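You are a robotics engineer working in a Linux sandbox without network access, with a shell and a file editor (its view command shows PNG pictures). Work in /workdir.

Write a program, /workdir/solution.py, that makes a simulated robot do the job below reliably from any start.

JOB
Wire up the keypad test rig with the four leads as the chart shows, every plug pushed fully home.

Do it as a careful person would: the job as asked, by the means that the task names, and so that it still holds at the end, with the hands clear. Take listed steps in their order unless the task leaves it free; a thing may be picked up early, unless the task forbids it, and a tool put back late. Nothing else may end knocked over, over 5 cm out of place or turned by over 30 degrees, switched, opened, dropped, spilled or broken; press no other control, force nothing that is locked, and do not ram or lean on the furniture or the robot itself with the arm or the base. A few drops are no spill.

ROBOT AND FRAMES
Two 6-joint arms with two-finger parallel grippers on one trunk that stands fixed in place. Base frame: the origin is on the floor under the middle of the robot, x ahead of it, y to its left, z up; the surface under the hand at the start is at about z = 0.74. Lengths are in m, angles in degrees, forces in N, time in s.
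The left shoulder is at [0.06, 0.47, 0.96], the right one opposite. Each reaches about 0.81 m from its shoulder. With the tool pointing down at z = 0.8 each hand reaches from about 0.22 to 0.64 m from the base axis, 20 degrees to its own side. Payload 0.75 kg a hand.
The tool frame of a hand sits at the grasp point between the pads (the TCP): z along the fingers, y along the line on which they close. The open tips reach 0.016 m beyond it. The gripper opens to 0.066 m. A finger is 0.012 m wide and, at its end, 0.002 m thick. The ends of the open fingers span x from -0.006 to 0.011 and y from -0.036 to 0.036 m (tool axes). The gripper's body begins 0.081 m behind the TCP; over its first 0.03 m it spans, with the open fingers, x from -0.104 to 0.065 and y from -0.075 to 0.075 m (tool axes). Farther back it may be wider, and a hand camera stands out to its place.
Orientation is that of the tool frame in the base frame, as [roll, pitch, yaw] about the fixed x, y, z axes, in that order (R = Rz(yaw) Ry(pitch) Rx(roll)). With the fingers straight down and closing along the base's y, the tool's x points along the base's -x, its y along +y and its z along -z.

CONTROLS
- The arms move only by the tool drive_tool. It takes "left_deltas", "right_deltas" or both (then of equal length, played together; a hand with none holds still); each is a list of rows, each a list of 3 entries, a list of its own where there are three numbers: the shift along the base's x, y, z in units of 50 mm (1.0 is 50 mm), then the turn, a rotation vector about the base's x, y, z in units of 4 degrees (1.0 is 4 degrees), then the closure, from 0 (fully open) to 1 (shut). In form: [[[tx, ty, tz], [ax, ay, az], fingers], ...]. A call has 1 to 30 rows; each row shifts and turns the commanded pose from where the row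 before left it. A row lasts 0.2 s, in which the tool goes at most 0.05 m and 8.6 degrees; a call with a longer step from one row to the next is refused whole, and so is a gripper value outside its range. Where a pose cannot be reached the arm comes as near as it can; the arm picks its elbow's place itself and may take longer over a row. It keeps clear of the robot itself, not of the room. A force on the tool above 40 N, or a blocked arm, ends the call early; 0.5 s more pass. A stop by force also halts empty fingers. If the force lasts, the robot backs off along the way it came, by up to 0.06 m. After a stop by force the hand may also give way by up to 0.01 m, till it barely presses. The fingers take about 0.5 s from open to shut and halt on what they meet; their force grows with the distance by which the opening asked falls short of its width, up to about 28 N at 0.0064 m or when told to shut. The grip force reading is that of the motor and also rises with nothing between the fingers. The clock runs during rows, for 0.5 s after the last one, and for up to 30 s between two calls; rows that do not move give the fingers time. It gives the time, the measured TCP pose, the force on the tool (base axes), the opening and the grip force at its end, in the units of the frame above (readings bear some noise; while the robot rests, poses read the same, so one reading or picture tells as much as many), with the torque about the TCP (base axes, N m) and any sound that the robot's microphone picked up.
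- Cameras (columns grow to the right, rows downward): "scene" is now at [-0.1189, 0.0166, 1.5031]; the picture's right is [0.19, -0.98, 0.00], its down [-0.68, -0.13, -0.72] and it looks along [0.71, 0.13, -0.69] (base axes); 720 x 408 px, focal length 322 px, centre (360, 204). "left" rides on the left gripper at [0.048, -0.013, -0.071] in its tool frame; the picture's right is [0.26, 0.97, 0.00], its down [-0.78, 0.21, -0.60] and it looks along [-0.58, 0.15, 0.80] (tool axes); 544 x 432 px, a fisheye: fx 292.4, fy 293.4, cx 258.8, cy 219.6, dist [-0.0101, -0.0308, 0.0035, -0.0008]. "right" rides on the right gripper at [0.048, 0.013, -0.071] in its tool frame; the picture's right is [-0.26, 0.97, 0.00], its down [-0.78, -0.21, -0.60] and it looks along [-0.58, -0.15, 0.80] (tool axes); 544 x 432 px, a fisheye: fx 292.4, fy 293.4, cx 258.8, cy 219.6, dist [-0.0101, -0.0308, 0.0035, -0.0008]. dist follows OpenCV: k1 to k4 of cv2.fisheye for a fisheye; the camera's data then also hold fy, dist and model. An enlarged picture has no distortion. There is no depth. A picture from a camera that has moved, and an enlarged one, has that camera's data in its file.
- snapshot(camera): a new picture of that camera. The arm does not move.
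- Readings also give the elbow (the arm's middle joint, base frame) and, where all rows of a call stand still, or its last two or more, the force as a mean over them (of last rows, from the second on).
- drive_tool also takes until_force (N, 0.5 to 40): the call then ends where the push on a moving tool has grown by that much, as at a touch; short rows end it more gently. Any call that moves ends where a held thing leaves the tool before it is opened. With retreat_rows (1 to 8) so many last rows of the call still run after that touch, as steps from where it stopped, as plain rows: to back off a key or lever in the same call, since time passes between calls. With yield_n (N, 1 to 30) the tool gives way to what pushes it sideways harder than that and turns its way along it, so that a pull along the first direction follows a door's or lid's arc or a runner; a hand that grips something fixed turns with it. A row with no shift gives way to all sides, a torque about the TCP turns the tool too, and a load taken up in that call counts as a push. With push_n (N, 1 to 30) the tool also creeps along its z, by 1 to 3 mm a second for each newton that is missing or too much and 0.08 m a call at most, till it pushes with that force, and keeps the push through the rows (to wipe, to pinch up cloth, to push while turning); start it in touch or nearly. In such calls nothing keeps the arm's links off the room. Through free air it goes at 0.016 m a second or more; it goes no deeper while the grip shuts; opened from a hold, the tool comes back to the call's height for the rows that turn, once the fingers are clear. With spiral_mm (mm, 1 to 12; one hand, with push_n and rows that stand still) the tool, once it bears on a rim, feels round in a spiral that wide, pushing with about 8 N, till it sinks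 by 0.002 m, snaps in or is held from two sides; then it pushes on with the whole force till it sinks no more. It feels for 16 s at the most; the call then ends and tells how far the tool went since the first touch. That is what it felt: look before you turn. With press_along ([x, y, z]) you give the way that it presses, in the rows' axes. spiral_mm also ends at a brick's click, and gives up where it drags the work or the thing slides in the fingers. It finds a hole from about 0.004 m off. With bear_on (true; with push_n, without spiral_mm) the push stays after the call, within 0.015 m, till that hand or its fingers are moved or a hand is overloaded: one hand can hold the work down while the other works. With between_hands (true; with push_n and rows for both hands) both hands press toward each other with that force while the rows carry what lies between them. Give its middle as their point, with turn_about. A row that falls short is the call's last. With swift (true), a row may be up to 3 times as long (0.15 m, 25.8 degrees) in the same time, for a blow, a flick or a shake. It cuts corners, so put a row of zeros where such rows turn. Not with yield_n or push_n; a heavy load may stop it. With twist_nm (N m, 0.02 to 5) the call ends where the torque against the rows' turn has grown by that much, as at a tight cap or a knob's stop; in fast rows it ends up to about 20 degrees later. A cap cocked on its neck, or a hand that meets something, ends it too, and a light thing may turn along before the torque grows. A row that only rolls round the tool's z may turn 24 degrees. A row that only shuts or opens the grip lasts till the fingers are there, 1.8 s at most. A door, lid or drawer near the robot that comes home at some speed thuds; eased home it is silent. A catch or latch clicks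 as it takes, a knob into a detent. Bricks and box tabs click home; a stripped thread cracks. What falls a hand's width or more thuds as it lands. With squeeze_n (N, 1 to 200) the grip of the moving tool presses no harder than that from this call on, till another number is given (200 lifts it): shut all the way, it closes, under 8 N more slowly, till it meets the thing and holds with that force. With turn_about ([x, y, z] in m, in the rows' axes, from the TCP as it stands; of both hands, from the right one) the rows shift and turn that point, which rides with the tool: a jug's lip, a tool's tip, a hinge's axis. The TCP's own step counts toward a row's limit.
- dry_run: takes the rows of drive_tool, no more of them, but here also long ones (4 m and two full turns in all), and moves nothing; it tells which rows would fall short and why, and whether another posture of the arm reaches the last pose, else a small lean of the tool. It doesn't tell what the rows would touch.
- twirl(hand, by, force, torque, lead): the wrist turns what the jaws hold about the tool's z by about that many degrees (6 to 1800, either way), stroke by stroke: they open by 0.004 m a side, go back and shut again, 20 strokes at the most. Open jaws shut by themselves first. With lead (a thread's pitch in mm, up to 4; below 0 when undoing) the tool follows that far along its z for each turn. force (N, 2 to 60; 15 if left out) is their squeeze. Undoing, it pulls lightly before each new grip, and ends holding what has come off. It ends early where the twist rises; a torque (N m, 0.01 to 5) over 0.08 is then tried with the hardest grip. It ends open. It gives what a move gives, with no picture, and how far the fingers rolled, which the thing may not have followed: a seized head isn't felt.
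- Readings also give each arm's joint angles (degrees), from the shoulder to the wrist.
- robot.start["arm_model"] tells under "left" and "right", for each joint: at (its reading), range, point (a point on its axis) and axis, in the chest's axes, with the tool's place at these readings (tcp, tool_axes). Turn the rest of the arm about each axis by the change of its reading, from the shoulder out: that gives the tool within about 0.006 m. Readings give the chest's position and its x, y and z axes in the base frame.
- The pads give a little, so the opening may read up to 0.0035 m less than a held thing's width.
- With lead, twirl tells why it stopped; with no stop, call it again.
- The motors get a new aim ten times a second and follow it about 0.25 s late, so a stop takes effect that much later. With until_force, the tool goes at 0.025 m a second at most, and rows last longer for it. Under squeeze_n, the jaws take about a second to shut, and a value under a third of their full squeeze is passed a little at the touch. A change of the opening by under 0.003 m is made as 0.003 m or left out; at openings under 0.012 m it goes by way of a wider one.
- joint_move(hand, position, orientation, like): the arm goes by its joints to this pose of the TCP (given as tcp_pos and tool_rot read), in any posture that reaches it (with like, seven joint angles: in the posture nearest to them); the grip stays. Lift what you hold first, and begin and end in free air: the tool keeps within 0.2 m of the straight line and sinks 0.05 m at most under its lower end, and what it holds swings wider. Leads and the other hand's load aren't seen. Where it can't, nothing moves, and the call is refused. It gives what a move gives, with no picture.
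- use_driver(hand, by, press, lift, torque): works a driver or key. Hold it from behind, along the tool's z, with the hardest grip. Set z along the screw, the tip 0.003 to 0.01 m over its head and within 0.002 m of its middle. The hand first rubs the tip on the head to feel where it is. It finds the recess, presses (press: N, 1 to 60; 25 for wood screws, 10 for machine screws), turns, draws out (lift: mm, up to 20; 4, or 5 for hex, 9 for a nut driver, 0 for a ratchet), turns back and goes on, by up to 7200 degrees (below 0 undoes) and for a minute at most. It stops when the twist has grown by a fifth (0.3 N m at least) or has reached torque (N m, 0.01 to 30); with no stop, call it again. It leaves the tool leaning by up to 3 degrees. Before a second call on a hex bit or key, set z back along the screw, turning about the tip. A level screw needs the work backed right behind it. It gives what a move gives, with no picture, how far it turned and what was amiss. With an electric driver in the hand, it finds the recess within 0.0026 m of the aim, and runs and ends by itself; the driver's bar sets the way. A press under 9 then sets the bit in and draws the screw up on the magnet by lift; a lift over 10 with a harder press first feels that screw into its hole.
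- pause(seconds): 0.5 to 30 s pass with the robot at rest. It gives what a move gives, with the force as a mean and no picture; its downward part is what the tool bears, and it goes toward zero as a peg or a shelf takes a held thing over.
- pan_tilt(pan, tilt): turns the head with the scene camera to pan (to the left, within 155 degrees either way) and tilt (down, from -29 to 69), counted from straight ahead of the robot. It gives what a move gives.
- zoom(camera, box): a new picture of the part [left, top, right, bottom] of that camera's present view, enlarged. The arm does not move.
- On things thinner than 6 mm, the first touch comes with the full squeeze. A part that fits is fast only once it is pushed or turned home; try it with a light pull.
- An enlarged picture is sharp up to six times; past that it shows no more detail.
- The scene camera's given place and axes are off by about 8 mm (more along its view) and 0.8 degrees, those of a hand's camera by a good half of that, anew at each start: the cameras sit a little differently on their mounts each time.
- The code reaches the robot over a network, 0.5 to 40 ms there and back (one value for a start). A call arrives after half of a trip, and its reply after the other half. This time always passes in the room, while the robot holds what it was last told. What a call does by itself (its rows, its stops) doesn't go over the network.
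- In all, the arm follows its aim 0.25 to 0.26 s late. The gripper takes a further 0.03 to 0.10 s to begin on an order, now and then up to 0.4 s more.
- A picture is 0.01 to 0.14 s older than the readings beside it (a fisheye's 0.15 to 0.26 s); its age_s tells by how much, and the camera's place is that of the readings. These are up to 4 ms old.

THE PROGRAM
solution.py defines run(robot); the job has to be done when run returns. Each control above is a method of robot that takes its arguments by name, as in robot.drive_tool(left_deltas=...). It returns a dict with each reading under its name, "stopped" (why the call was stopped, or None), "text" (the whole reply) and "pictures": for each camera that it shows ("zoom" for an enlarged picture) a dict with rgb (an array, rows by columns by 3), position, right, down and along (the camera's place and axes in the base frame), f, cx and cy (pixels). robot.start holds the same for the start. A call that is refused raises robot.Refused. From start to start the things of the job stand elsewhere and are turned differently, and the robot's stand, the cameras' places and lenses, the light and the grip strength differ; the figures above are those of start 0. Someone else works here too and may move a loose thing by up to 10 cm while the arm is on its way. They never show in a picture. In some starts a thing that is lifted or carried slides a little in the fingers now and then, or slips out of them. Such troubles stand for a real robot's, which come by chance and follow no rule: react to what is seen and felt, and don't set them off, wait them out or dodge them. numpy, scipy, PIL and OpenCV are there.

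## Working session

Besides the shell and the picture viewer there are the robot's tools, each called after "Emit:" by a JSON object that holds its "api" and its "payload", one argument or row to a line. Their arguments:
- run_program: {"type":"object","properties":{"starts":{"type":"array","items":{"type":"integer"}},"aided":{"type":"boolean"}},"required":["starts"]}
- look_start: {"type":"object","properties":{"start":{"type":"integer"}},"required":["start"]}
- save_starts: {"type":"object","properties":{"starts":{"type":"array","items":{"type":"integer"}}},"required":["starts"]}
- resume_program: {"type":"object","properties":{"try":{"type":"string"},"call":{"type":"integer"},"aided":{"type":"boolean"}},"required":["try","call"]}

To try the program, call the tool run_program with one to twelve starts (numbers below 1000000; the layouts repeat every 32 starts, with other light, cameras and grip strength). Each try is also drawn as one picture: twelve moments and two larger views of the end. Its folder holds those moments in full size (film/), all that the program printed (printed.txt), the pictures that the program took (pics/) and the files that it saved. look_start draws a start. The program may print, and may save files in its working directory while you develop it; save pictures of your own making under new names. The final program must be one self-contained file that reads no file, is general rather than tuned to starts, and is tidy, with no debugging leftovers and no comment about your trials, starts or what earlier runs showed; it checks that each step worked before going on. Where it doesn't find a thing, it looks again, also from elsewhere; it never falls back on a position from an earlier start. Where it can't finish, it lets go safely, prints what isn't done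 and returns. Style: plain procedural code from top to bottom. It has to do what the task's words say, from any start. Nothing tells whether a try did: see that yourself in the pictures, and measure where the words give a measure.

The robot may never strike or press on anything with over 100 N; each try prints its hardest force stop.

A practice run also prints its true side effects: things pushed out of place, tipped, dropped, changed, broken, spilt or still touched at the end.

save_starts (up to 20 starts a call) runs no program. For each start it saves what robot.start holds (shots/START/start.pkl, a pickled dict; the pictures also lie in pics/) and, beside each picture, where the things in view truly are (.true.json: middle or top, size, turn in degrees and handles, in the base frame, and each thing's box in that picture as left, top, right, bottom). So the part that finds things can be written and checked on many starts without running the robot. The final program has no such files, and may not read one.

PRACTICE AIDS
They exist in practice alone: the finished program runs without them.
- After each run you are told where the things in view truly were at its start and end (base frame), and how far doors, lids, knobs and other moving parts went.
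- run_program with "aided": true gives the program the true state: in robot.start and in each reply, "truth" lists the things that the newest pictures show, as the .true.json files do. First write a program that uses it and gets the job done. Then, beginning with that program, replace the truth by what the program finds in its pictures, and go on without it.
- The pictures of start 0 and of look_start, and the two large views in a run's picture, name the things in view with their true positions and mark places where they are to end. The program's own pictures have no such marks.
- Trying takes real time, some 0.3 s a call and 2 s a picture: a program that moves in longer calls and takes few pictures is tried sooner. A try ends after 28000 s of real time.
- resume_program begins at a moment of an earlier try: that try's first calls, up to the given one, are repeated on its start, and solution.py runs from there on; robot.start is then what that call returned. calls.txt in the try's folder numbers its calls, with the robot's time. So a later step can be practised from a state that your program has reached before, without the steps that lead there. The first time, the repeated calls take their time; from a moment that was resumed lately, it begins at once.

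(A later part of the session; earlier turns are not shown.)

```bash
cd /workdir/dev; cat p3_motion.py p4_setup.py
```

```text
from p2b_bench import *

OPEN_GAP = 0.066
FINGERS_DOWN = np.diag([-1.0, 1.0, -1.0])
JOINTS = [0, 1, 3, 4, 5, 6]
STIFFNESS = np.array([85, 210, 300, 50, 50, 40])  # N m / rad
SHOULDERS = {"left": np.array([0.06, 0.47, 0.96]), "right": np.array([0.06, -0.47, 0.96])}
ARM_LENGTH = 0.606
WRIST = np.array([0.0, 0.0, -0.2])  # in the tool frame
AHEAD = np.array([1.0, 0.0, 0.0])
# All that is known so far; the entries named in OWN are those of the hand in use.
OWN = ("hand", "closure", "mount", "bias", "local")
state = {}


def use_hand(hand):
    """Makes this the hand that moves, readings and plans refer to."""
    state["hands"][state["hand"]] = {key: state[key] for key in OWN}
    state.update(state["hands"][hand])


def call(control, **arguments):
    reply = getattr(state["robot"], control)(**arguments)
    state["calls"] = state.get("calls", 0) + 1  # DEV
    if "truth" in reply and reply.get("pictures"): state["truth"] = reply["truth"]  # DEV
    if "left_tcp_pos" in reply:
        state["reading"] = reply
    return reply


def read(name):
    return state["reading"][state["hand"] + "_" + name]


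def read_pose():
    return frame(Rotation.from_euler("xyz", read("tool_rot"), degrees=True).as_matrix(), read("tcp_pos"))


def as_read(pose, bias):
    """What the arm reads when the tool is at a pose of the rig frame; bias holds the turn and the shift between them."""
    return frame(bias[:3, :3] @ pose[:3, :3], pose[:3, 3] + bias[:3, 3])


def tool_pose():
    """The tool in the rig frame."""
    pose, bias = read_pose(), state["bias"]
    return frame(bias[:3, :3].T @ pose[:3, :3], pose[:3, 3] - bias[:3, 3])


def learn_bias(pose):
    """Sets the bias from the pose in the rig frame at which the tool is seen to be."""
    read = read_pose()
    state["bias"] = frame(read[:3, :3] @ pose[:3, :3].T, read[:3, 3] - pose[:3, 3])


def hand_camera():
    return tool_pose() @ inverse(state["mount"])


def tool_force(): return np.array(read("contact_force"))  # DEV


def finger_gap():
    return read("finger_gap")


def arm_pose(changes):
    """The tool's pose by the arm's model with the joints turned on by so many rad, and its Jacobian."""
    model, angles = state["robot"].start["arm_model"][state["hand"]], read("joint angles")
    link, axes, points = frame(np.eye(3), state["reading"]["chest position"]), [], []
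    for joint, change in zip(JOINTS, changes):
        axis, point = np.array(model["axis"][joint]), np.array(model["point"][joint])
        axes.append(link[:3, :3] @ axis)
        points.append(apply(link, point))
        swing = turn(axis * (np.radians(angles[joint] - model["at"][joint]) + change))
        link = link @ frame(swing, point - swing @ point)
    tool = frame(link[:3, :3], apply(link, model["tcp"]))
    return tool, np.vstack([np.cross(axes, tool[:3, 3] - points).T, np.transpose(axes)])


def wind_up(load):
    """How far the command has to lie beyond the tool for the soft joints to put this force and torque on it."""
    tool, jacobian = arm_pose(np.zeros(6))
    return difference(tool, arm_pose(jacobian.T @ load / STIFFNESS)[0])


def difference(start, goal):
    return np.r_[goal[:3, 3] - start[:3, 3], turn_vector(goal[:3, :3] @ start[:3, :3].T)]


def shifted(pose, shift):
    return frame(pose[:3, :3], pose[:3, 3] + shift)


def aim(heading, tilt, roll=0.0):
    """Tool axes with the fingers tilted toward a heading and closing across it (degrees)."""
    return Rotation.from_euler("ZXY", [heading, roll, -tilt], degrees=True).as_matrix() @ FINGERS_DOWN


def aim_angles(pose, around=0.0):
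    """Heading, tilt and roll of the tool, with the heading within half a turn of a given one."""
    heading, roll, tilt = Rotation.from_matrix(pose[:3, :3] @ FINGERS_DOWN).as_euler("ZXY", degrees=True)
    return np.array([(heading - around + 180) % 360 - 180 + around, -tilt, roll])


def posture(pose):
    """Bearing and distance of the wrist from the shoulder, and how far the tool bends down from the forearm."""
    x, y, z = offset = apply(pose, WRIST) - SHOULDERS[state["hand"]]
    radius, distance = np.hypot(x, y), np.linalg.norm(offset)
    forearm = np.arccos(min(1.0, distance / ARM_LENGTH)) - np.arctan2(z, radius)
    tool = np.arctan2(-pose[2, 2], pose[:2, 2] @ offset[:2] / radius)
    return np.degrees(np.arctan2(y, x)), distance, np.degrees(tool - forearm)


def path(start, goal, pace):
    """Poses up to the goal, at most pace metres apart; the tilt gives way where the wrist would stretch and flip."""
    first, last = (aim_angles(pose, posture(pose)[0]) for pose in (start, goal))
    count = int(max(np.linalg.norm(goal[:3, 3] - start[:3, 3]) / pace, np.abs(last - first).sum() / 6)) + 1
    poses = []
    for share in np.arange(1, count + 1) / count:
        angles, place = first + share * (last - first), start[:3, 3] + share * (goal[:3, 3] - start[:3, 3])
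        while angles[1] > 0 and posture(frame(aim(*angles), place))[2] < 5:
            angles[1] -= 1
        poses.append(frame(aim(*angles), place))
    return poses


def drive(steps, **options):
    """Plays steps (shift in m, turn in rad) with the hand's present closure."""
    rows = []
    for step in np.array(steps, float):
        parts = int(max(np.linalg.norm(step[:3]) / 0.045, np.degrees(np.linalg.norm(step[3:])) / 8)) + 1
        rows += [[(step[:3] / parts / 0.05).tolist(), (np.degrees(step[3:]) / parts / 4).tolist(), state["closure"]]] * parts
    for first in range(0, len(rows), 30):
        reply = call("drive_tool", **{state["hand"] + "_deltas": rows[first:first + 30]}, **options)
        if reply["stopped"]:
            debug("STOP", reply["stopped"][:90])
            break
    return reply


def rest(rows):
    return [np.zeros(6)] * rows


def travel(*goals, pace=0.025):
    """Moves the hand through poses of the base frame, reckoned from its reading; tells whether nothing stopped it."""
    poses = [read_pose()]
    for goal in goals:
        poses += path(poses[-1], goal, pace)
    return not drive(list(map(difference, poses, poses[1:])) + rest(2))["stopped"]


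def move(*goals, pace=0.025):
    """The same for poses of the rig frame."""
    return travel(*(as_read(goal, state["bias"]) for goal in goals), pace=pace)


def want_gap(gap):
    state["closure"] = float(np.clip(1 - gap / OPEN_GAP, 0, 1))


def set_gap(gap):
    want_gap(gap)
    drive(rest(3))


def close_up(camera, point, half):
    """An enlarged picture that shows half metres around a point given in the camera's axes."""
    lens = state["lens"][camera]
    size = np.array(lens["rgb"].shape[1::-1])
    extent = lens["f"] * half / np.linalg.norm(point) * (size / size[1] if camera == "scene" else np.ones(2))
    extent = np.minimum(extent * max(1.0, size[0] / 12 / extent[0]), size / 2)
    middle = np.clip(project(lens, point), extent, size - extent)
    return call("zoom", camera=camera, box=np.r_[middle - extent, middle + extent].round(1).tolist())["pictures"]["zoom"]
from p3_motion import *

PARKED = {"left": frame(aim(0, 0), [0.24, 0.50, 1.0]), "right": frame(aim(0, 0), [0.26, -0.38, 1.0])}
OVER_BENCH = {"left": 0.35, "right": -0.1}  # y at which a hand has the bench below it
REACH = 0.578
TRAVEL_Z = 0.115


def grasp_pose(tilt, swing=0.0, roll=0.0):
    """The tool in the frame of a plug on the bench, with the fingers' lower corners down at the bench."""
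    rotation = aim(swing, tilt, roll)
    return frame(rotation, [-0.014, 0, 0] + aim(swing, 0, roll) @ [0.006, 0, 0.006] - rotation @ [0.007, 0, 0.016])


def calibrate():
    """Finds how the hand's camera sits to its fingertips, and the colour of the bench in that camera."""
    nominal = state["mount"]
    for x, aside, z in ((0.27, 0.05, 0.90), (0.30, 0.0, 0.90), (0.27, -0.05, 0.92)):
        want_gap(0.04)
        travel(frame(aim(0, 0), [x, OVER_BENCH[state["hand"]] + aside, z]))
        picture = close_up(state["hand"], apply(nominal, [0, 0, 0.008]), 0.045)
        rgb = picture["rgb"].astype(np.float32)
        bench = np.median(rgb[100:220, 140:400].reshape(-1, 3), axis=0)
        dark = np.clip(3 - 4 * rgb.mean(2) / bench.mean(), 0, 1).astype(np.float32)
        shape = finger_shape(finger_gap())
        guess, _ = spot_shape(picture, dark, shape, nominal)
        mount, share = fit_shape(picture, dark, shape, guess, np.array([0.005] * 3 + [0.01] * 3),
                                 (0.005, 0.003, 0.0015, 0.0008, 0.0005))
        debug("mount", share, (inverse(nominal) @ mount)[:3, 3] * 1000, bench)
        if share > 0.6:
            state["mount"], state["bench"][state["hand"]] = mount, bench
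            return True
    return False


def boxes_picture(rig):
    return close_up("scene", apply(rig, [-0.02, 0.08, 0]), 0.18)


def survey_rig():
    """Finds the boxes, learns their fronts and reads the chart, all with the head's camera."""
    sketch, patches = sketch_faces()
    for pan, tilt in ((12, 46), (0, 42), (25, 44), (-20, 44), (45, 44)):
        call("pan_tilt", pan=pan, tilt=tilt)
        wide = state["lens"]["scene"] = call("snapshot", camera="scene")["pictures"]["scene"]
        place, likely = spot_rig(wide, sketch)
        if likely < 0.5:
            continue
        guess = inverse(camera_pose(wide)) @ frame(np.eye(3), place)
        pictures = [close_up("scene", apply(guess, [0, box[0], 0.02]), 0.095) for box in BOXES]
        seen, points = fit_faces(pictures, guess, np.full(6, 0.03), detail(sketch, 1.6), patches, (40, 12, 5, 4), 0.5, 1.6)
        if len(points) < 0.8 * len(patches):
            continue
        wiring = chart_wiring(close_up("scene", apply(seen, [0.28, 0.04, 0.23]), 0.2), seen)
        if wiring is None:
            continue
        face = face_view(pictures[0], seen)
        for picture, (middle, width, *_) in list(zip(pictures, BOXES))[1:]:
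            column = int(texel(middle + width / 2 + 0.01, 0)[0])
            face[:, column:] = face_view(picture, seen)[:, column:]
        known = detail(face)
        printed = np.zeros(FACE_SIZE, np.uint8)
        for u, v, w, h in patches[:-len(SOCKETS)]:
            printed[v - h + 4:v + h - 3, u - w + 4:u + w - 3] = 1
        corners = cv2.goodFeaturesToTrack(known, 400, 0.02, 9, mask=printed, blockSize=9).reshape(-1, 2)
        marks = np.vstack([np.hstack([corners.astype(int), np.full((len(corners), 2), 10)]), patches[-len(SOCKETS):]])
        sockets = {name: face_point(patch[:2] + peak(likeness(known, detail(sketch), patch, 3))[1])
                   for name, patch in zip(SOCKETS, patches[-len(SOCKETS):])}
        floor = np.stack(np.meshgrid(np.arange(-0.25, -0.03, 0.01), np.arange(-0.2, 0.35, 0.01), [-SOCKET_HEIGHT]), -1)
        state["bench"]["scene"] = np.median(sample(wide["rgb"], project(wide, apply(seen, floor[:, :, 0]))), axis=(0, 1))
        state.update(rig_place=place, rig_in_head=seen, face=face, marks=marks, sockets=sockets, wiring=wiring,
                     empty=boxes_picture(seen)["rgb"])
        state["rig0"] = frame(np.eye(3), place)  # DEV
        debug("rig", likely, len(points), place * 1000, len(marks), wiring)
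        debug("sockets", np.array([sockets[name][1:] - [y, 0] for name, y in SOCKETS.items()]).T * 1000)
        return True
    return False


def seat_pose(name, back, roll):
    """Pose in the rig's frame of a plug whose body lies this far before a socket."""
    return frame(turn([np.radians(roll), 0, 0]), state["sockets"][name] - [back, 0, 0])


def local_bias(point):
    """The bias of the arm's readings as it was found nearest to a point of the rig frame."""
    name = min(state["local"], key=lambda name: abs(SOCKETS[name] - point[1]), default=None)
    return state["local"][name] if name else frame(np.eye(3), state["rig_place"])


def posture_at(tool):
    """The arm's posture for a pose of the rig frame."""
    return posture(as_read(tool, local_bias(tool[:3, 3])))


def least_roll(name, grasp):
    """How far to roll a round plug for the arm to reach its socket with neither elbow nor wrist stretched."""
    step = -5 if state["hand"] == "left" else 5
    for roll in range(0, 10 * step, step):
        distance = posture_at(seat_pose(name, 0, roll) @ grasp)[1]
        next_bend = posture_at(seat_pose(name, 0.05, roll + step) @ grasp)[2]
        if name not in SOCKET_RADIUS or distance < REACH - 0.033 or (next_bend < 11 and distance < REACH):
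            break
    return roll


def best_tilt(name):
    """The tilt of the fingers for a socket: less where the wrist would come near to being stretched."""
    return 26 if posture_at(seat_pose(name, 0.04, 0) @ grasp_pose(26))[2] > 10 else 20


def register(name, distance):
    """Looks at a socket with the empty hand, from afar and from near, to learn the bias of the arm's readings just there."""
    grasp = grasp_pose(best_tilt(name))
    for back, up, reaches in ((distance, 0.025, (110, 16, 5)), (0.035, 0.0, (24, 8, 4))):
        move(shifted(seat_pose(name, back, least_roll(name, grasp)) @ grasp, UP * up))
        guess = inverse(hand_camera())
        picture = close_up(state["hand"], apply(guess, state["sockets"][name] + [0, 0, 0.015]), 0.09)
        pose, points = fit_faces([picture], guess, np.array([0.05] * 3 + [0.02] * 3), detail(state["face"]), state["marks"],
                                 reaches, 0.7)
        debug("reg", name, 0, len(points), pp(state["bias"]), tool_force(), show=(picture, points, pose))
        if len(points) < 14:
            return
        learn_bias(inverse(pose) @ state["mount"])
        state["local"][name], state["hand_for"][name] = state["bias"], state["hand"]


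def park():
    """Takes the hand up and then out of the view of the head's camera."""
    pose = read_pose()
    if np.linalg.norm(difference(pose, PARKED[state["hand"]])[:3]) > 0.03:
        travel(shifted(pose, UP * max(0.0, TRAVEL_Z - tool_pose()[2, 3])), PARKED[state["hand"]], pace=0.04)


def take_on(hand, names, farthest):
    """Gets a hand ready for those of these sockets that have none yet and need its wrist no farther out than this."""
    use_hand(hand)
    if all(name in state["hand_for"] for name in names) or not (hand in state["bench"] or calibrate()):
        return
    want_gap(OPEN_GAP)
    for distance, name in itertools.product((0.08, 0.1, 0.12), names):
        if name not in state["hand_for"] and posture_at(seat_pose(name, 0, 0) @ grasp_pose(26))[1] < farthest:
            state["bias"] = local_bias(state["sockets"][name])
            register(name, distance)
    if state["local"]:
        move(shifted(tool_pose(), [-0.06, 0, 0.12]))
    park()


def begin(robot):
    """Parks both hands, makes out the rig and shares its sockets out to the hands; tells whether that worked."""
    state.clear()
    state.update(robot=robot, reading=robot.start, lens=dict(robot.start["pictures"]), bench={}, hands={}, hand_for={},
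                 snapped={}, seated={}, tried=[])
    for hand in SHOULDERS:
        state.update(hand=hand, closure=0.0, bias=np.eye(4), local={})
        state["mount"] = inverse(camera_pose(state["lens"][hand])) @ read_pose()
        state["hands"][hand] = {key: state[key] for key in OWN}
    for hand in ("right", "left"):
        use_hand(hand)
        park()
    if not survey_rig():
        return False
    # The leftmost socket has little print around it, so it isn't the one to begin with.
    names = [name for name in SOCKETS if any(name in ends for ends in state["wiring"].values())]
    names[:2] = names[1::-1]
    for hand, farthest in (("left", 0.662), ("right", 0.62), ("left", 0.7)):
        take_on(hand, names, farthest)
    state["hand_for"] = {name: state["hand_for"].get(name, "left") for name in names}
    return bool(state["local"])
```

```bash
cd /workdir/dev; cat p5_plan.py
```

```text
from p4_setup import *

BENCH_MIDDLE = -0.14  # x in the rig frame
CABLE_GAP = 0.022
CARRY_HEIGHT = 0.075
PLATFORM_EDGE, PLATFORM_TOP = 0.18, 0.84
# Rail, camera, motor with wrist, and sensor housing: lower and upper corners in the tool frame.
HAND_BLOCKS = [([-0.02, -0.076, -0.104], [0.032, 0.076, -0.078]), ([0.043, -0.03, -0.095], [0.067, 0.03, -0.071]),
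               ([-0.04, -0.04, -0.22], [0.04, 0.04, -0.104]), ([-0.11, -0.022, -0.145], [-0.06, 0.022, -0.105])]


def block_edges(low, high):
    axes = [np.linspace(a, b, int((b - a) / 0.008) + 2) for a, b in zip(low, high)]
    points = np.stack(np.meshgrid(*axes), -1).reshape(-1, 3)
    return points[(np.isclose(points, low) | np.isclose(points, high)).sum(1) >= 2]


@functools.lru_cache(maxsize=None)
def hand_points(gap):
    fingers = [finger_slice(gap, side, back) for side in (-1, 1) for back in np.arange(0, 0.07, 0.0085)]
    knuckles = ([-0.005, -gap / 2 - 0.036, -0.07], [0.03, gap / 2 + 0.036, -0.03])
    return np.vstack(fingers + [block_edges(*block) for block in HAND_BLOCKS + [knuckles]])


def obstacles():
    """Lower and upper corners, in the rig frame, of the boxes, what stands on them, the wall, the robot and seated plugs."""
    blocks = [([0, middle - width / 2, -1], [BOX_DEPTH, middle + width / 2, lid]) for middle, width, lid, *_ in BOXES]
    blocks += [([0.015, -0.115, -1], [BOX_DEPTH, 0.115, 0.085]), ([-1, 0.54, -1], [1, 1, 1])]
    rig = local_bias([0, 0.1, 0])
    blocks += [([-1, -1, -1], [PLATFORM_EDGE + 0.01 - rig[0, 3], 1, PLATFORM_TOP + 0.01 - rig[2, 3]])]
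    blocks += [([-0.05, SOCKETS[name] - 0.008, -0.012], [0, SOCKETS[name] + 0.008, 0.007]) for name in state["seated"]]
    return np.array(blocks)


def wrist_turn(tool):
    """How far the hand is turned from the arm's bearing at this pose of the rig frame."""
    pose = as_read(tool, local_bias(tool[:3, 3]))
    bearing = posture(pose)[0]
    return aim_angles(pose, bearing)[0] - bearing


def usable(tool, gap, blocks):
    """Whether the arm reaches this pose of the rig frame, with the hand clear of everything."""
    _, distance, bend = posture_at(tool)
    if not (0.17 < distance < REACH - 0.004 and 8 < bend < 117 and abs(wrist_turn(tool)) < 162):
        return False
    points = apply(tool, hand_points(gap))
    return np.maximum(blocks[:, :1] - points, points - blocks[:, 1:]).max(2).min() > 0.008


def grasp_gap(colour):
    return 2 * PLUGS[colour]["half"][0] + 0.011


def cable_grasp(heading, roll):
    """The tool in the frame of a piece of cable, with the fingers' lower corners at the cable's middle."""
    rotation = aim(heading, 22, roll)
    return frame(rotation, -rotation @ [0.005, 0, 0.016])


def covered(mask, pose, xs, ys):
    """The share of a patch in a pose's plane that a mask of the bench map covers."""
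    points = np.stack(np.meshgrid(xs, ys, [0.0]), -1)[:, :, 0]
    return sample(mask, map_cell(apply(pose, points))).mean()


def footprint(plug, rear, front, half):
    """A mask of the bench map for a strip along a plug."""
    corners = map_cell(apply(plug, [[rear, -half, 0], [front, -half, 0], [front, half, 0], [rear, half, 0]]))
    return cv2.fillConvexPoly(np.zeros(MAP_SIZE, np.float32), np.round(corners).astype(np.int32), 1)


def plan_grasp(colour, plug, tilt, clutter, blocks):
    """The best way to take a plug so that it can be pushed home: its cost and the tool in the plug's frame."""
    gap = grasp_gap(colour)
    rolls = (0, 8, -8, 16, -16) + (() if PLUGS[colour]["flat"] else (22, -22))
    hemmed = covered(clutter, plug, np.arange(-0.025, -0.006, 0.001), np.arange(-gap / 2 - 0.002, gap / 2 + 0.0025, 0.001))
    crossed = covered(clutter, plug, np.arange(-0.04, 0.014, 0.001), np.arange(-0.01, 0.0105, 0.001))
    for swing, roll in sorted(itertools.product((0, 8, -8, 15, -15), rolls), key=lambda pair: np.hypot(*pair)):
        grasp = grasp_pose(tilt, swing, roll)
        if usable(plug @ grasp, gap + 0.006, blocks):
            return np.hypot(swing, roll) / 8 + min(150 * hemmed, 9) + min(50 * crossed, 2), grasp
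    return None


def suited_grasp(colour, plug, grasp):
    """The tool's pose for a planned grasp, leant to suit a flat plug that doesn't lie flat; None if it can't be."""
    tilt, planned = aim_angles(grasp)[1:]
    roll = np.degrees(np.arctan2(plug[2, 1], plug[2, 2]))
    level, faces = nudged(plug, [-np.radians(roll), 0, 0, 0, 0, 0]), (roll + 90) % 180 - 90
    if not PLUGS[colour]["flat"] or abs(faces - planned) < 20:
        return level @ grasp
    ways = []
    for swing, lean, lower in itertools.product((0, 8, -8, 15, -15), range(-42, 43, 6), (0, 4)):
        askew = abs(lean - faces)
        cost = askew if askew < 23 else 100 + abs(askew - 90)  # failing the narrow sides, the broad ones
        if cost < 123:
            ways.append((cost + 0.8 * abs(lean) + abs(swing) + 3 * lower, level @ grasp_pose(tilt - lower, swing, lean)))
    blocks = obstacles()
    return next((tool for _, tool in sorted(ways, key=lambda way: way[0]) if usable(tool, grasp_gap(colour), blocks)), None)


def trace_cable(score, plug):
    """Poses along the cable, 0.01 m apart from the plug's sleeve on, each with its x toward the plug."""
    score = cv2.GaussianBlur(score, (0, 0), 1.2)
    point, heading = apply(plug, [-BODY - SLEEVE, 0, 0]), np.arctan2(plug[1, 0], plug[0, 0])
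    bends, poses, hidden = np.radians(np.arange(-48, 49, 4)), [], 0
    while len(poses) < 30 and hidden < 3:
        backs = -np.stack([np.cos(heading + bends), np.sin(heading + bends), 0 * bends], -1)
        seen = sample(score, map_cell(point + backs[:, None] * np.array([0.008, 0.01, 0.013])[:, None])).mean(1)
        best = np.argmax(seen - 0.15 * np.abs(bends) + 0.15 * (bends == 0) * (seen.max() < 0.2))
        hidden = hidden + 1 if seen[best] < 0.2 else 0
        point, heading = point + 0.01 * backs[best], heading + bends[best]
        poses.append(frame(turn(UP * heading), point))
    return poses[:len(poses) - hidden]


def clearance(mask):
    """For each cell of the bench map, the distance to what a mask covers."""
    return cv2.distanceTransform(np.uint8(mask == 0), cv2.DIST_L2, 3) * np.float32(CELL)


def unit(vectors):
    return vectors / np.maximum(np.linalg.norm(vectors, axis=-1, keepdims=True), 1e-9)


def plan_drag(plug, name, held_at, length, room, then=None):
    """Places to take the held part of a lead, best first: how ill its plug would lie for a socket, and the lead's pose."""
    goals = np.stack(np.meshgrid(np.arange(-0.22, -0.09, 0.02), np.arange(-0.3, 0.41, 0.02)), -1).reshape(-1, 2)
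    goals = np.vstack([goals, held_at[:2]])
    rear, front = (np.tile(apply(plug, [x, 0, 0])[:2], (len(goals), 1)) for x in (-BODY - SLEEVE, 0))
    for start, end in [(held_at[:2], goals)] + ([] if then is None else [(goals, then[:2])]):
        for share in np.linspace(0, 1, 30):
            hand = start + share * (end - start)
            rear = hand + unit(rear - hand) * np.minimum(np.linalg.norm(rear - hand, axis=1, keepdims=True), length)
            front = rear + unit(front - rear) * (BODY + SLEEVE)
    axis = unit(front - rear)
    middle = front - axis * BODY / 2
    rig = local_bias([0, 0.1, 0])
    wrist = middle - 0.09 * axis + rig[:2, 3] - SHOULDERS[state["hand_for"][name]][:2]
    cramped = (np.maximum(middle[:, 0] + 0.11, 0) + np.maximum(max(-0.24, 0.3 - rig[0, 3]) - middle[:, 0], 0)
               + np.maximum(np.linalg.norm(wrist, axis=1) - REACH + 0.05, 0) + np.maximum(np.abs(middle[:, 1] - 0.05) - 0.37, 0)
               + 0.2 * np.maximum(-(unit(wrist) * axis).sum(1) - 0.8, 0))
    free = sample(room, map_cell(middle)[None])[0]
    costs = 100 * (cramped + 0.7 * np.maximum(0.035 - free, 0)) + 5 * np.linalg.norm(goals - held_at[:2], axis=1)
    headings = np.arctan2(*(rear - goals).T[::-1])
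    return [(costs[i], frame(turn(UP * headings[i]), [*goals[i], held_at[2]])) for i in np.argsort(costs)]


def plan_draw(colour, name, plug, grasp, far_plug, room, blocks):
    """Where to take a plug on the way to its socket so that the lead's other plug comes to lie well: cost, tool pose."""
    rear = apply(plug, [-BODY - SLEEVE, 0, 0])
    far_end, = set(state["wiring"][colour]) - {name}
    then = state["sockets"][name] - 0.09 * AHEAD
    for cost, goal in plan_drag(far_plug, far_end, rear, PLUGS[colour]["cable"] - 0.02, room, then):
        tool = shifted(plug @ grasp, goal[:3, 3] - rear + CARRY_HEIGHT * UP)
        if usable(tool, 0.016, blocks):
            return cost, tool
    return 10, None


def note(colour, kind, pose):
    state["tried"].append((colour, kind, pose[:3, 3]))


def tried(colour, kind, pose=None):
    """How often this was noted for a lead since one of its plugs last went home: at a place, or anywhere."""
    return sum(pose is None or np.linalg.norm(pose[:3, 3] - place) < 0.025
               for lead, noted, place in state["tried"] if (lead, noted) == (colour, kind))


def plan_pinch(cable, clutter, blocks):
    """The best way to pinch a piece of cable: cost, the tool in the cable's frame, and the opening of the fingers."""
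    ways = itertools.product((0, 180), (0, 20, -20, 40, -40), (0, 12, -12, 22, -22))
    for end, swing, roll in sorted(ways, key=lambda way: np.hypot(way[1], 2.5 * way[2])):
        gap = CABLE_GAP + 0.00025 * abs(swing)
        grasp = cable_grasp(end + swing, roll)
        between = nudged(cable, [0, 0, np.radians(swing), 0, 0, 0])
        if (covered(clutter, between, np.arange(-0.008, 0.0085, 0.001), np.linspace(-1, 1, 35) * (gap / 2 + 0.003)) < 0.005
                and usable(cable @ grasp, gap, blocks)):
            return np.hypot(swing, 2.5 * roll) / 20, grasp, gap
    return None


def seated_ends(colour):
    return [state["sockets"][name] for name in state["wiring"][colour] if name in state["seated"]]


def plan_tug(colour, name, plug, score, clutter, room, blocks):
    """The best way to pull a plug free by its cable: cost, the cable's pose, how to pinch it, and the tool's goal."""
    anchors, plans = seated_ends(colour), []
    for count, cable in list(enumerate(trace_cable(score, plug), 1))[1::2]:
        length = 0.01 * count
        spare = PLUGS[colour]["cable"] - length
        pinch = plan_pinch(cable, clutter, blocks) if spare > 0.12 else None
        if pinch is None:
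            continue
        effort, grasp, gap = pinch
        level = cable_grasp(180 * round(aim_angles(grasp)[0] / 180), 0)
        for cost, goal in plan_drag(plug, name, cable[:3, 3], length, room)[:80]:
            slack = all(np.linalg.norm(goal[:3, 3] - anchor) < spare - 0.04 for anchor in anchors)
            if not (slack and 0.035 < np.linalg.norm(difference(cable, goal)[:3]) < (0.14 if anchors else 0.25)):
                continue
            tools = [tool for tool in (goal @ level, goal @ grasp, frame(cable[:3, :3], goal[:3, 3]) @ grasp)
                     if usable(tool, gap, blocks) and abs(wrist_turn(tool) - wrist_turn(cable @ grasp)) < 120]
            if tools:
                plans.append((cost + effort + 4 * length + 8 * tried(colour, "tug", cable), cable, grasp, gap, tools[0]))
                break
    return min(plans, key=lambda plan: plan[0], default=None)


def plan_lean(colour, pose, blocks):
    """A clear place where the hand can lean far over with a plug and then take it leaning the other way: side, tool pose."""
    ways = []
    for x, y, swing, side in itertools.product(np.arange(-0.2, -0.11, 0.02), np.arange(-0.04, 0.33, 0.03), (0, 25, -25), (-1, 1)):
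        place = np.array([x, y, 0.007 - SOCKET_HEIGHT])
        if any(np.linalg.norm(place - anchor) > PLUGS[colour]["cable"] - 0.05 for anchor in seated_ends(colour)):
            continue
        heading = posture_at(frame(FINGERS_DOWN, place))[0] + swing
        tool = frame(aim(heading, 0, 52 * side), place)
        tool = shifted(tool, UP * (0.006 - SOCKET_HEIGHT - apply(tool, hand_points(0.013))[:, 2].min()))
        if usable(tool, 0.03, blocks) and usable(frame(aim(heading, 22, -30 * side), place), 0.03, blocks):
            room = min(sample(state["room"], map_cell(place)[None, None])[0, 0], 0.035)
            turning = abs(wrist_turn(tool) - wrist_turn(pose))
            ways.append((10 * np.linalg.norm(place - pose[:3, 3]) - 200 * room + turning / 60 + 2 * tried(colour, side), side, tool))
    return min(ways, key=lambda way: way[0])[1:] if ways else None
```

```bash
cd /workdir/dev; cat p6_plug.py p7_insert.py
```

```text
from p5_plan import *


def finger_cover(gap):
    """Convex parts, in the tool's frame, that take in the fingers and all beside them."""
    return [np.vstack([part, part + [0.002, 0.05 * np.sign(part[0, 1]), 0]]) for parts in finger_shape(gap) for part in parts]


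def see_plug(colour, guess, half, sigma, rolls=(0,)):
    """Looks at a plug with the hand's camera; gives its pose in the rig frame, how well it fits, and the picture."""
    camera = hand_camera()
    guess = inverse(camera) @ guess
    picture = close_up(state["hand"], apply(guess, [-0.012, 0, 0]), half)
    score = colour_score(picture["rgb"], state["bench"][state["hand"]], colour)
    shown, hiding = plug_shape(colour)
    pose, share = guess, -1.0
    for roll in rolls:
        rolled = nudged(guess, [np.radians(roll), 0, 0, 0, 0, 0])
        for start in (rolled, spot_shape(picture, score, (shown, hiding), rolled)[0]):
            fingers = [apply(inverse(start) @ state["mount"], part) for part in finger_cover(finger_gap() - 0.001)]
            fit = fit_shape(picture, score, (shown, hiding + fingers), start, np.array(sigma))
            if fit[1] > share + (0.12 if roll and share > 0.5 else 0.03):
                pose, share = fit
        if share > 0.8 or not PLUGS[colour]["flat"]:
            break
    debug("plug", colour, share, "roll %d" % roll, show=(picture, colour, pose))
    return camera @ pose, share, picture


def holds(colour):
    width = 2 * PLUGS[colour]["half"][0]
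    return width - 0.0028 < finger_gap() < width + 0.0015


def holds_on_edge(colour):
    return not holds(colour) and abs(finger_gap() - 2 * PLUGS[colour]["half"][1]) < 0.003


def see_held(colour, held):
    """The pose in the tool's frame of the plug between the fingers (None if it isn't seen), and the picture."""
    twist = 0.03 if PLUGS[colour]["flat"] else 0.001
    for _ in range(3):
        if not holds(colour):
            break
        seen, share, picture = see_plug(colour, tool_pose() @ held, 0.04, [twist, 0.12, 0.03, 0.005, 0.002, 0.005])
        before, held = held, inverse(tool_pose()) @ seen
        debug("  held", pp(grasp_pose(26) @ held))
        if share > 0.8 or (share > 0.5 and np.linalg.norm(difference(before, held)[:3]) < 0.002):
            return held, picture
    return None, None


def slopes(rgb):
    """Directions of the edges in a picture, much the same however strong the edges are."""
    grey = cv2.GaussianBlur(np.log(cv2.cvtColor(rgb, cv2.COLOR_RGB2GRAY).astype(np.float32) + 25), (0, 0), 0.8)
    slope = np.stack(np.gradient(grey), -1)
    return slope / np.sqrt((slope ** 2).sum(2, keepdims=True) + 0.12 ** 2)


def match_socket(picture, name, colour, held, reach):
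    """Matches what shows of a socket and its label between the fingers; gives the likeness and how far off it is."""
    half = PLUGS[colour]["half"]
    pin = block_edges([0, -half[0], -half[1]], [PLUGS[colour]["pin"], half[0], half[1]])
    pin = pin * [1, 0.8, 0.65] if PLUGS[colour]["flat"] else pin * [1, 0.5, 0.5]
    plug = [apply(held, part) for part in plug_shape(colour)[0] + [pin]]
    hidden = silhouette(picture, finger_cover(finger_gap() - 0.001) + plug, state["mount"])
    u, v = np.round(texel(*state["sockets"][name][1:])).astype(int)
    rows, columns = np.mgrid[v - 70:v + 22, u - 50:u + 50]
    pixels = project(picture, apply(inverse(hand_camera()), face_point(np.stack([columns, rows], -1))))
    shown = cv2.erode(sample(1 - hidden, pixels), np.ones((5, 5))).astype(np.float32)
    seen = slopes(sample(cv2.GaussianBlur(picture["rgb"], (0, 0), 1.8), pixels)) * shown[..., None]
    known = slopes(state["face"][v - 70 - reach:v + 22 + reach, u - 50 - reach:u + 50 + reach])
    energy = cv2.matchTemplate((known ** 2).sum(2), shown, cv2.TM_CCORR) + 20
    likely, shift = peak(cv2.matchTemplate(known, seen, cv2.TM_CCORR) / np.sqrt(energy * ((seen ** 2).sum() + 20)))
    debug("  socket", likely, shift * TEXEL * 1000, keep=(picture, state["bias"], name, colour, held, hand_camera(), finger_gap()))
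    return likely, np.r_[0, shift * TEXEL]


def stands_out(picture, name, colour):
    """How far a plug's body stands off its socket, by what has changed in the head's picture; None if it is gone."""
    change = np.abs(picture["rgb"].astype(np.float32) - state["empty"]).max(2)
    score = np.clip(change / np.float32(0.5 * state["bench"]["scene"].max()), 0, 1)
    rig, shape = state["rig_in_head"], plug_shape(colour)
    fits = [fit_shape(picture, score, shape, rig @ seat_pose(name, back, 0),
                      np.array([0.01, 0.02, 0.02, 0.01, 0.0003, 0.0002]), (0.005, 0.003, 0.002)) for back in (0.002, 0.008)]
    pose = max(fits, key=lambda fit: fit[1])[0]
    filled = score[silhouette(picture, shape[0][:1], pose) > 0] > 0.3
    return -(inverse(rig) @ pose)[0, 3] if filled.sum() > 0.6 * filled.size else None
from p6_plug import *

STRIDE = 0.0025
DETENT = 0.005  # the last stretch, which takes the firm push
FIRM = 21  # N, the hardest push on a plug
LOOSE = 0.002  # a plug that stands out farther no longer holds


def tip_offset(colour, name, held):
    """Where the held plug's tip lies from the mouth of a socket."""
    return apply(tool_pose() @ held, [PLUGS[colour]["pin"], 0, 0]) - state["sockets"][name]


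def line_of_sight(name):
    return unit(state["sockets"][name] + 0.01 * UP - hand_camera()[:3, 3])


def see_mouth(colour, name, held):
    """Looks at the held plug and its socket and corrects the bias; gives the plug in the tool's frame, or None."""
    held, picture = see_held(colour, held)
    if held is not None:
        likely, shift = match_socket(picture, name, colour, held, 12)
        ray = line_of_sight(name)
        if likely > 0.17:
            state["bias"] = shifted(state["bias"], shift - ray * (ray @ shift))
        debug("  miss", tip_offset(colour, name, held) * 1000, pp(tool_pose() @ held), tip=colour, socket=name)
    return held


def well_held(held):
    """Whether the plug sits in the fingers so that it can be pushed home."""
    if held is None:
        return False
    grasp = inverse(held)
    return 12 < aim_angles(grasp)[1] < 40 and -0.021 < apply(grasp, [0.002, 0, 0.016])[0] < -0.008


def line_up(colour, name, held, roll):
    """Steers the held plug till its tip is just before the socket; gives the plug in the tool's frame, or None."""
    for distance in (0.046, 0.038, 0.031, 0.025, 0.02, 0.016, 0.0125, 0.009):
        if distance > 0.022:
            move(seat_pose(name, PLUGS[colour]["pin"] + distance, roll) @ inverse(held), pace=0.006)
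        else:
            drive([np.r_[-(tip_offset(colour, name, held) + distance * AHEAD) * [1, 0.7, 0.7], 0, 0, 0]] + rest(2))
        debug("  at", tip_offset(colour, name, held) * 1000)
        if distance in (0.038, 0.02, 0.009):
            held = see_mouth(colour, name, held)
            if not well_held(held):
                return None
    return held


def spring(held, force):
    """The wind-up of the joints that puts this force on the held plug without canting it."""
    return wind_up(np.r_[force, np.cross(read_pose()[:3, :3] @ held[:3, 3], force)])


def rocking(colour, held, push, sway):
    """Offsets of the command that lead the plug's rear once round its tip while it is pushed."""
    arm = -read_pose()[:3, :3] @ apply(held, [PLUGS[colour]["pin"], 0, 0])
    offsets = []
    for side in sway * np.vstack([ring(0, 1, 8)[:, [0, 2, 1]], np.zeros(3)]):
        lean = np.cross(side, AHEAD) * np.radians(2)
        offsets.append(np.r_[np.cross(lean, arm), lean] + spring(held, push * AHEAD + 2 * side))
    return np.array(offsets)


def push_home(colour, name, held, target, least_depth, most, sway):
    """Feeds the plug in, rocks it under a growing push till it snaps, and takes the push off; tells whether it snapped."""
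    tip, progress, push, snapped, straight = tip_offset(colour, name, held), STRIDE, 0.0, False, read_pose()
    for _ in range(40):
        before = spring(held, push * AHEAD) - np.r_[progress * AHEAD, 0, 0, 0]
        error = np.r_[0, target - tip[1:]]
        V = state.get("variant", dict(up=0.0005, band=0.0003, follow=0.4))
        if not V:
            centring = np.r_[0.6 * (error - np.clip(error, -0.0008, 0.0008) * (push > 1 or tip[0] > 0.002)), 0, 0, 0]
        elif tip[0] < 0.001 and push < 3:
            centring = np.r_[0.6 * (error - np.clip(error, -0.0008, 0.0008) * (push > 1)), 0, 0, 0]
        else:
            across = unit(read_pose()[:3, 1] * [0, 1, 1])
            upward = np.cross(AHEAD, across)
            low = error @ upward + V["up"]
            bent = (straight - read_pose())[:3, :3] @ WRIST
            centring = np.r_[0.6 * (low - np.clip(low, -V["band"], V["band"])) * upward + V["follow"] * (bent @ across) * across, 0, 0, 0]
        if push < 3:
            push += (STRIDE - progress) / spring(held, AHEAD)[0]
        else:
            push += 2.0 if sway else 1.0
        offsets = rocking(colour, held, push, sway) if sway and push > 5 else [spring(held, push * AHEAD)]
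        reply = drive(np.diff([before, *(offsets + centring[None])], axis=0))
        progress, tip = (tip_offset(colour, name, held) - tip)[0], tip_offset(colour, name, held)
        snapped = "heard: snap" in reply["text"]
        debug("  push", tip * 1000, push, tool_force(), aim_angles(tool_pose()), extra(reply)[:1])
        if reply["stopped"]:
            return snapped
        astray = np.linalg.norm(tip[1:]) > 0.006 or tip[0] > PLUGS[colour]["pin"] + 0.007
        if snapped or astray or push > (most if tip[0] > least_depth else 11):
            break
    debug("* pushed", name, snapped, tip * 1000, push, sway)
    pushes = np.r_[push, [push + 3 * snapped] * 3, np.linspace(push, 0, 6), 0]
    return "heard: snap" in drive(np.diff([spring(held, newtons * AHEAD) for newtons in pushes], axis=0))["text"] or snapped


def press_in(colour, name, held, target, least_depth):
    """Pushes till the plug snaps, once more if it sticks in the hole; tells whether it snapped."""
    for sway in PLUGS[colour]["sway"]:
        snapped = push_home(colour, name, held, target, least_depth, FIRM, sway)
        if snapped or not max(least_depth, 0.002) < tip_offset(colour, name, held)[0] < PLUGS[colour]["pin"] + 0.005:
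            break
    return snapped


def leave_plug(colour):
    set_gap(grasp_gap(colour))
    pose = tool_pose()
    move(shifted(pose, -0.02 * pose[:3, 2]), shifted(pose, -0.07 * pose[:3, 2]), pace=0.01)


def plug_in(colour, name, held):
    """Carries the held plug to its socket and pushes it home; tells whether that worked."""
    state["bias"], pin = local_bias(state["sockets"][name]), PLUGS[colour]["pin"]
    roll = least_roll(name, inverse(held))
    move(shifted(seat_pose(name, 0.08, roll) @ inverse(held), UP * (CARRY_HEIGHT - SOCKET_HEIGHT + 0.012)), pace=0.02)
    for attempt, target in enumerate(([0, 0.3], [0, 0.3], [0, 1.4], [0, -0.8], [1, 0.3], [-1, 0.3])):
        held = line_up(colour, name, held, roll)
        if held is None:
            break
        debug("  lined", save=(colour, name, held))
        if press_in(colour, name, held, np.array(target) / 1000, pin - DETENT - 0.003 if attempt < 2 else 0):
            state["snapped"][name] = colour
            state["tried"] = [entry for entry in state["tried"] if entry[0] not in (colour, name)]
            leave_plug(colour)
            return True
        # A tip that met the box early tells what the camera can't: how far off the box is along the line of sight.
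        early, ray = np.clip(tip_offset(colour, name, held)[0] + 0.001, -0.005, 0), line_of_sight(name)
        state["bias"] = shifted(state["bias"], early * ray / ray[0])
        for _ in range(12):
            depth = tip_offset(colour, name, held)[0]
            if depth > -0.02:
                move(seat_pose(name, pin - depth + 0.006, roll) @ inverse(held), pace=0.003)
    move(shifted(tool_pose(), -0.04 * AHEAD), pace=0.01)
    return False


def push_again(colour, name, out):
    """Takes hold of a plug that stands out of its socket and pushes it home."""
    state["bias"], grasp = local_bias(state["sockets"][name]), grasp_pose(best_tilt(name))
    plug = seat_pose(name, out, least_roll(name, grasp))
    tool = plug @ grasp
    want_gap(grasp_gap(colour) + 0.004)
    move(shifted(tool, 0.03 * UP - 0.09 * tool[:3, 2]), pace=0.03)
    for back in (0.05, 0.035, 0.02, 0.02, 0.01, 0.0, 0.0):
        move(shifted(tool, -back * tool[:3, 2]), pace=0.006)
        if back > 0.015:
            seen, share, _ = see_plug(colour, plug, 0.04, [0.02, 0.03, 0.03, 0.005, 0.005, 0.005])
            if share > 0.5:
                state["bias"] = shifted(state["bias"], seen[:3, 3] - plug[:3, 3])
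    set_gap(0)
    if holds(colour):
        push_home(colour, name, inverse(tool_pose()) @ plug, np.zeros(2), 0, FIRM if out > LOOSE else 9, PLUGS[colour]["sway"][0])
    leave_plug(colour)
```

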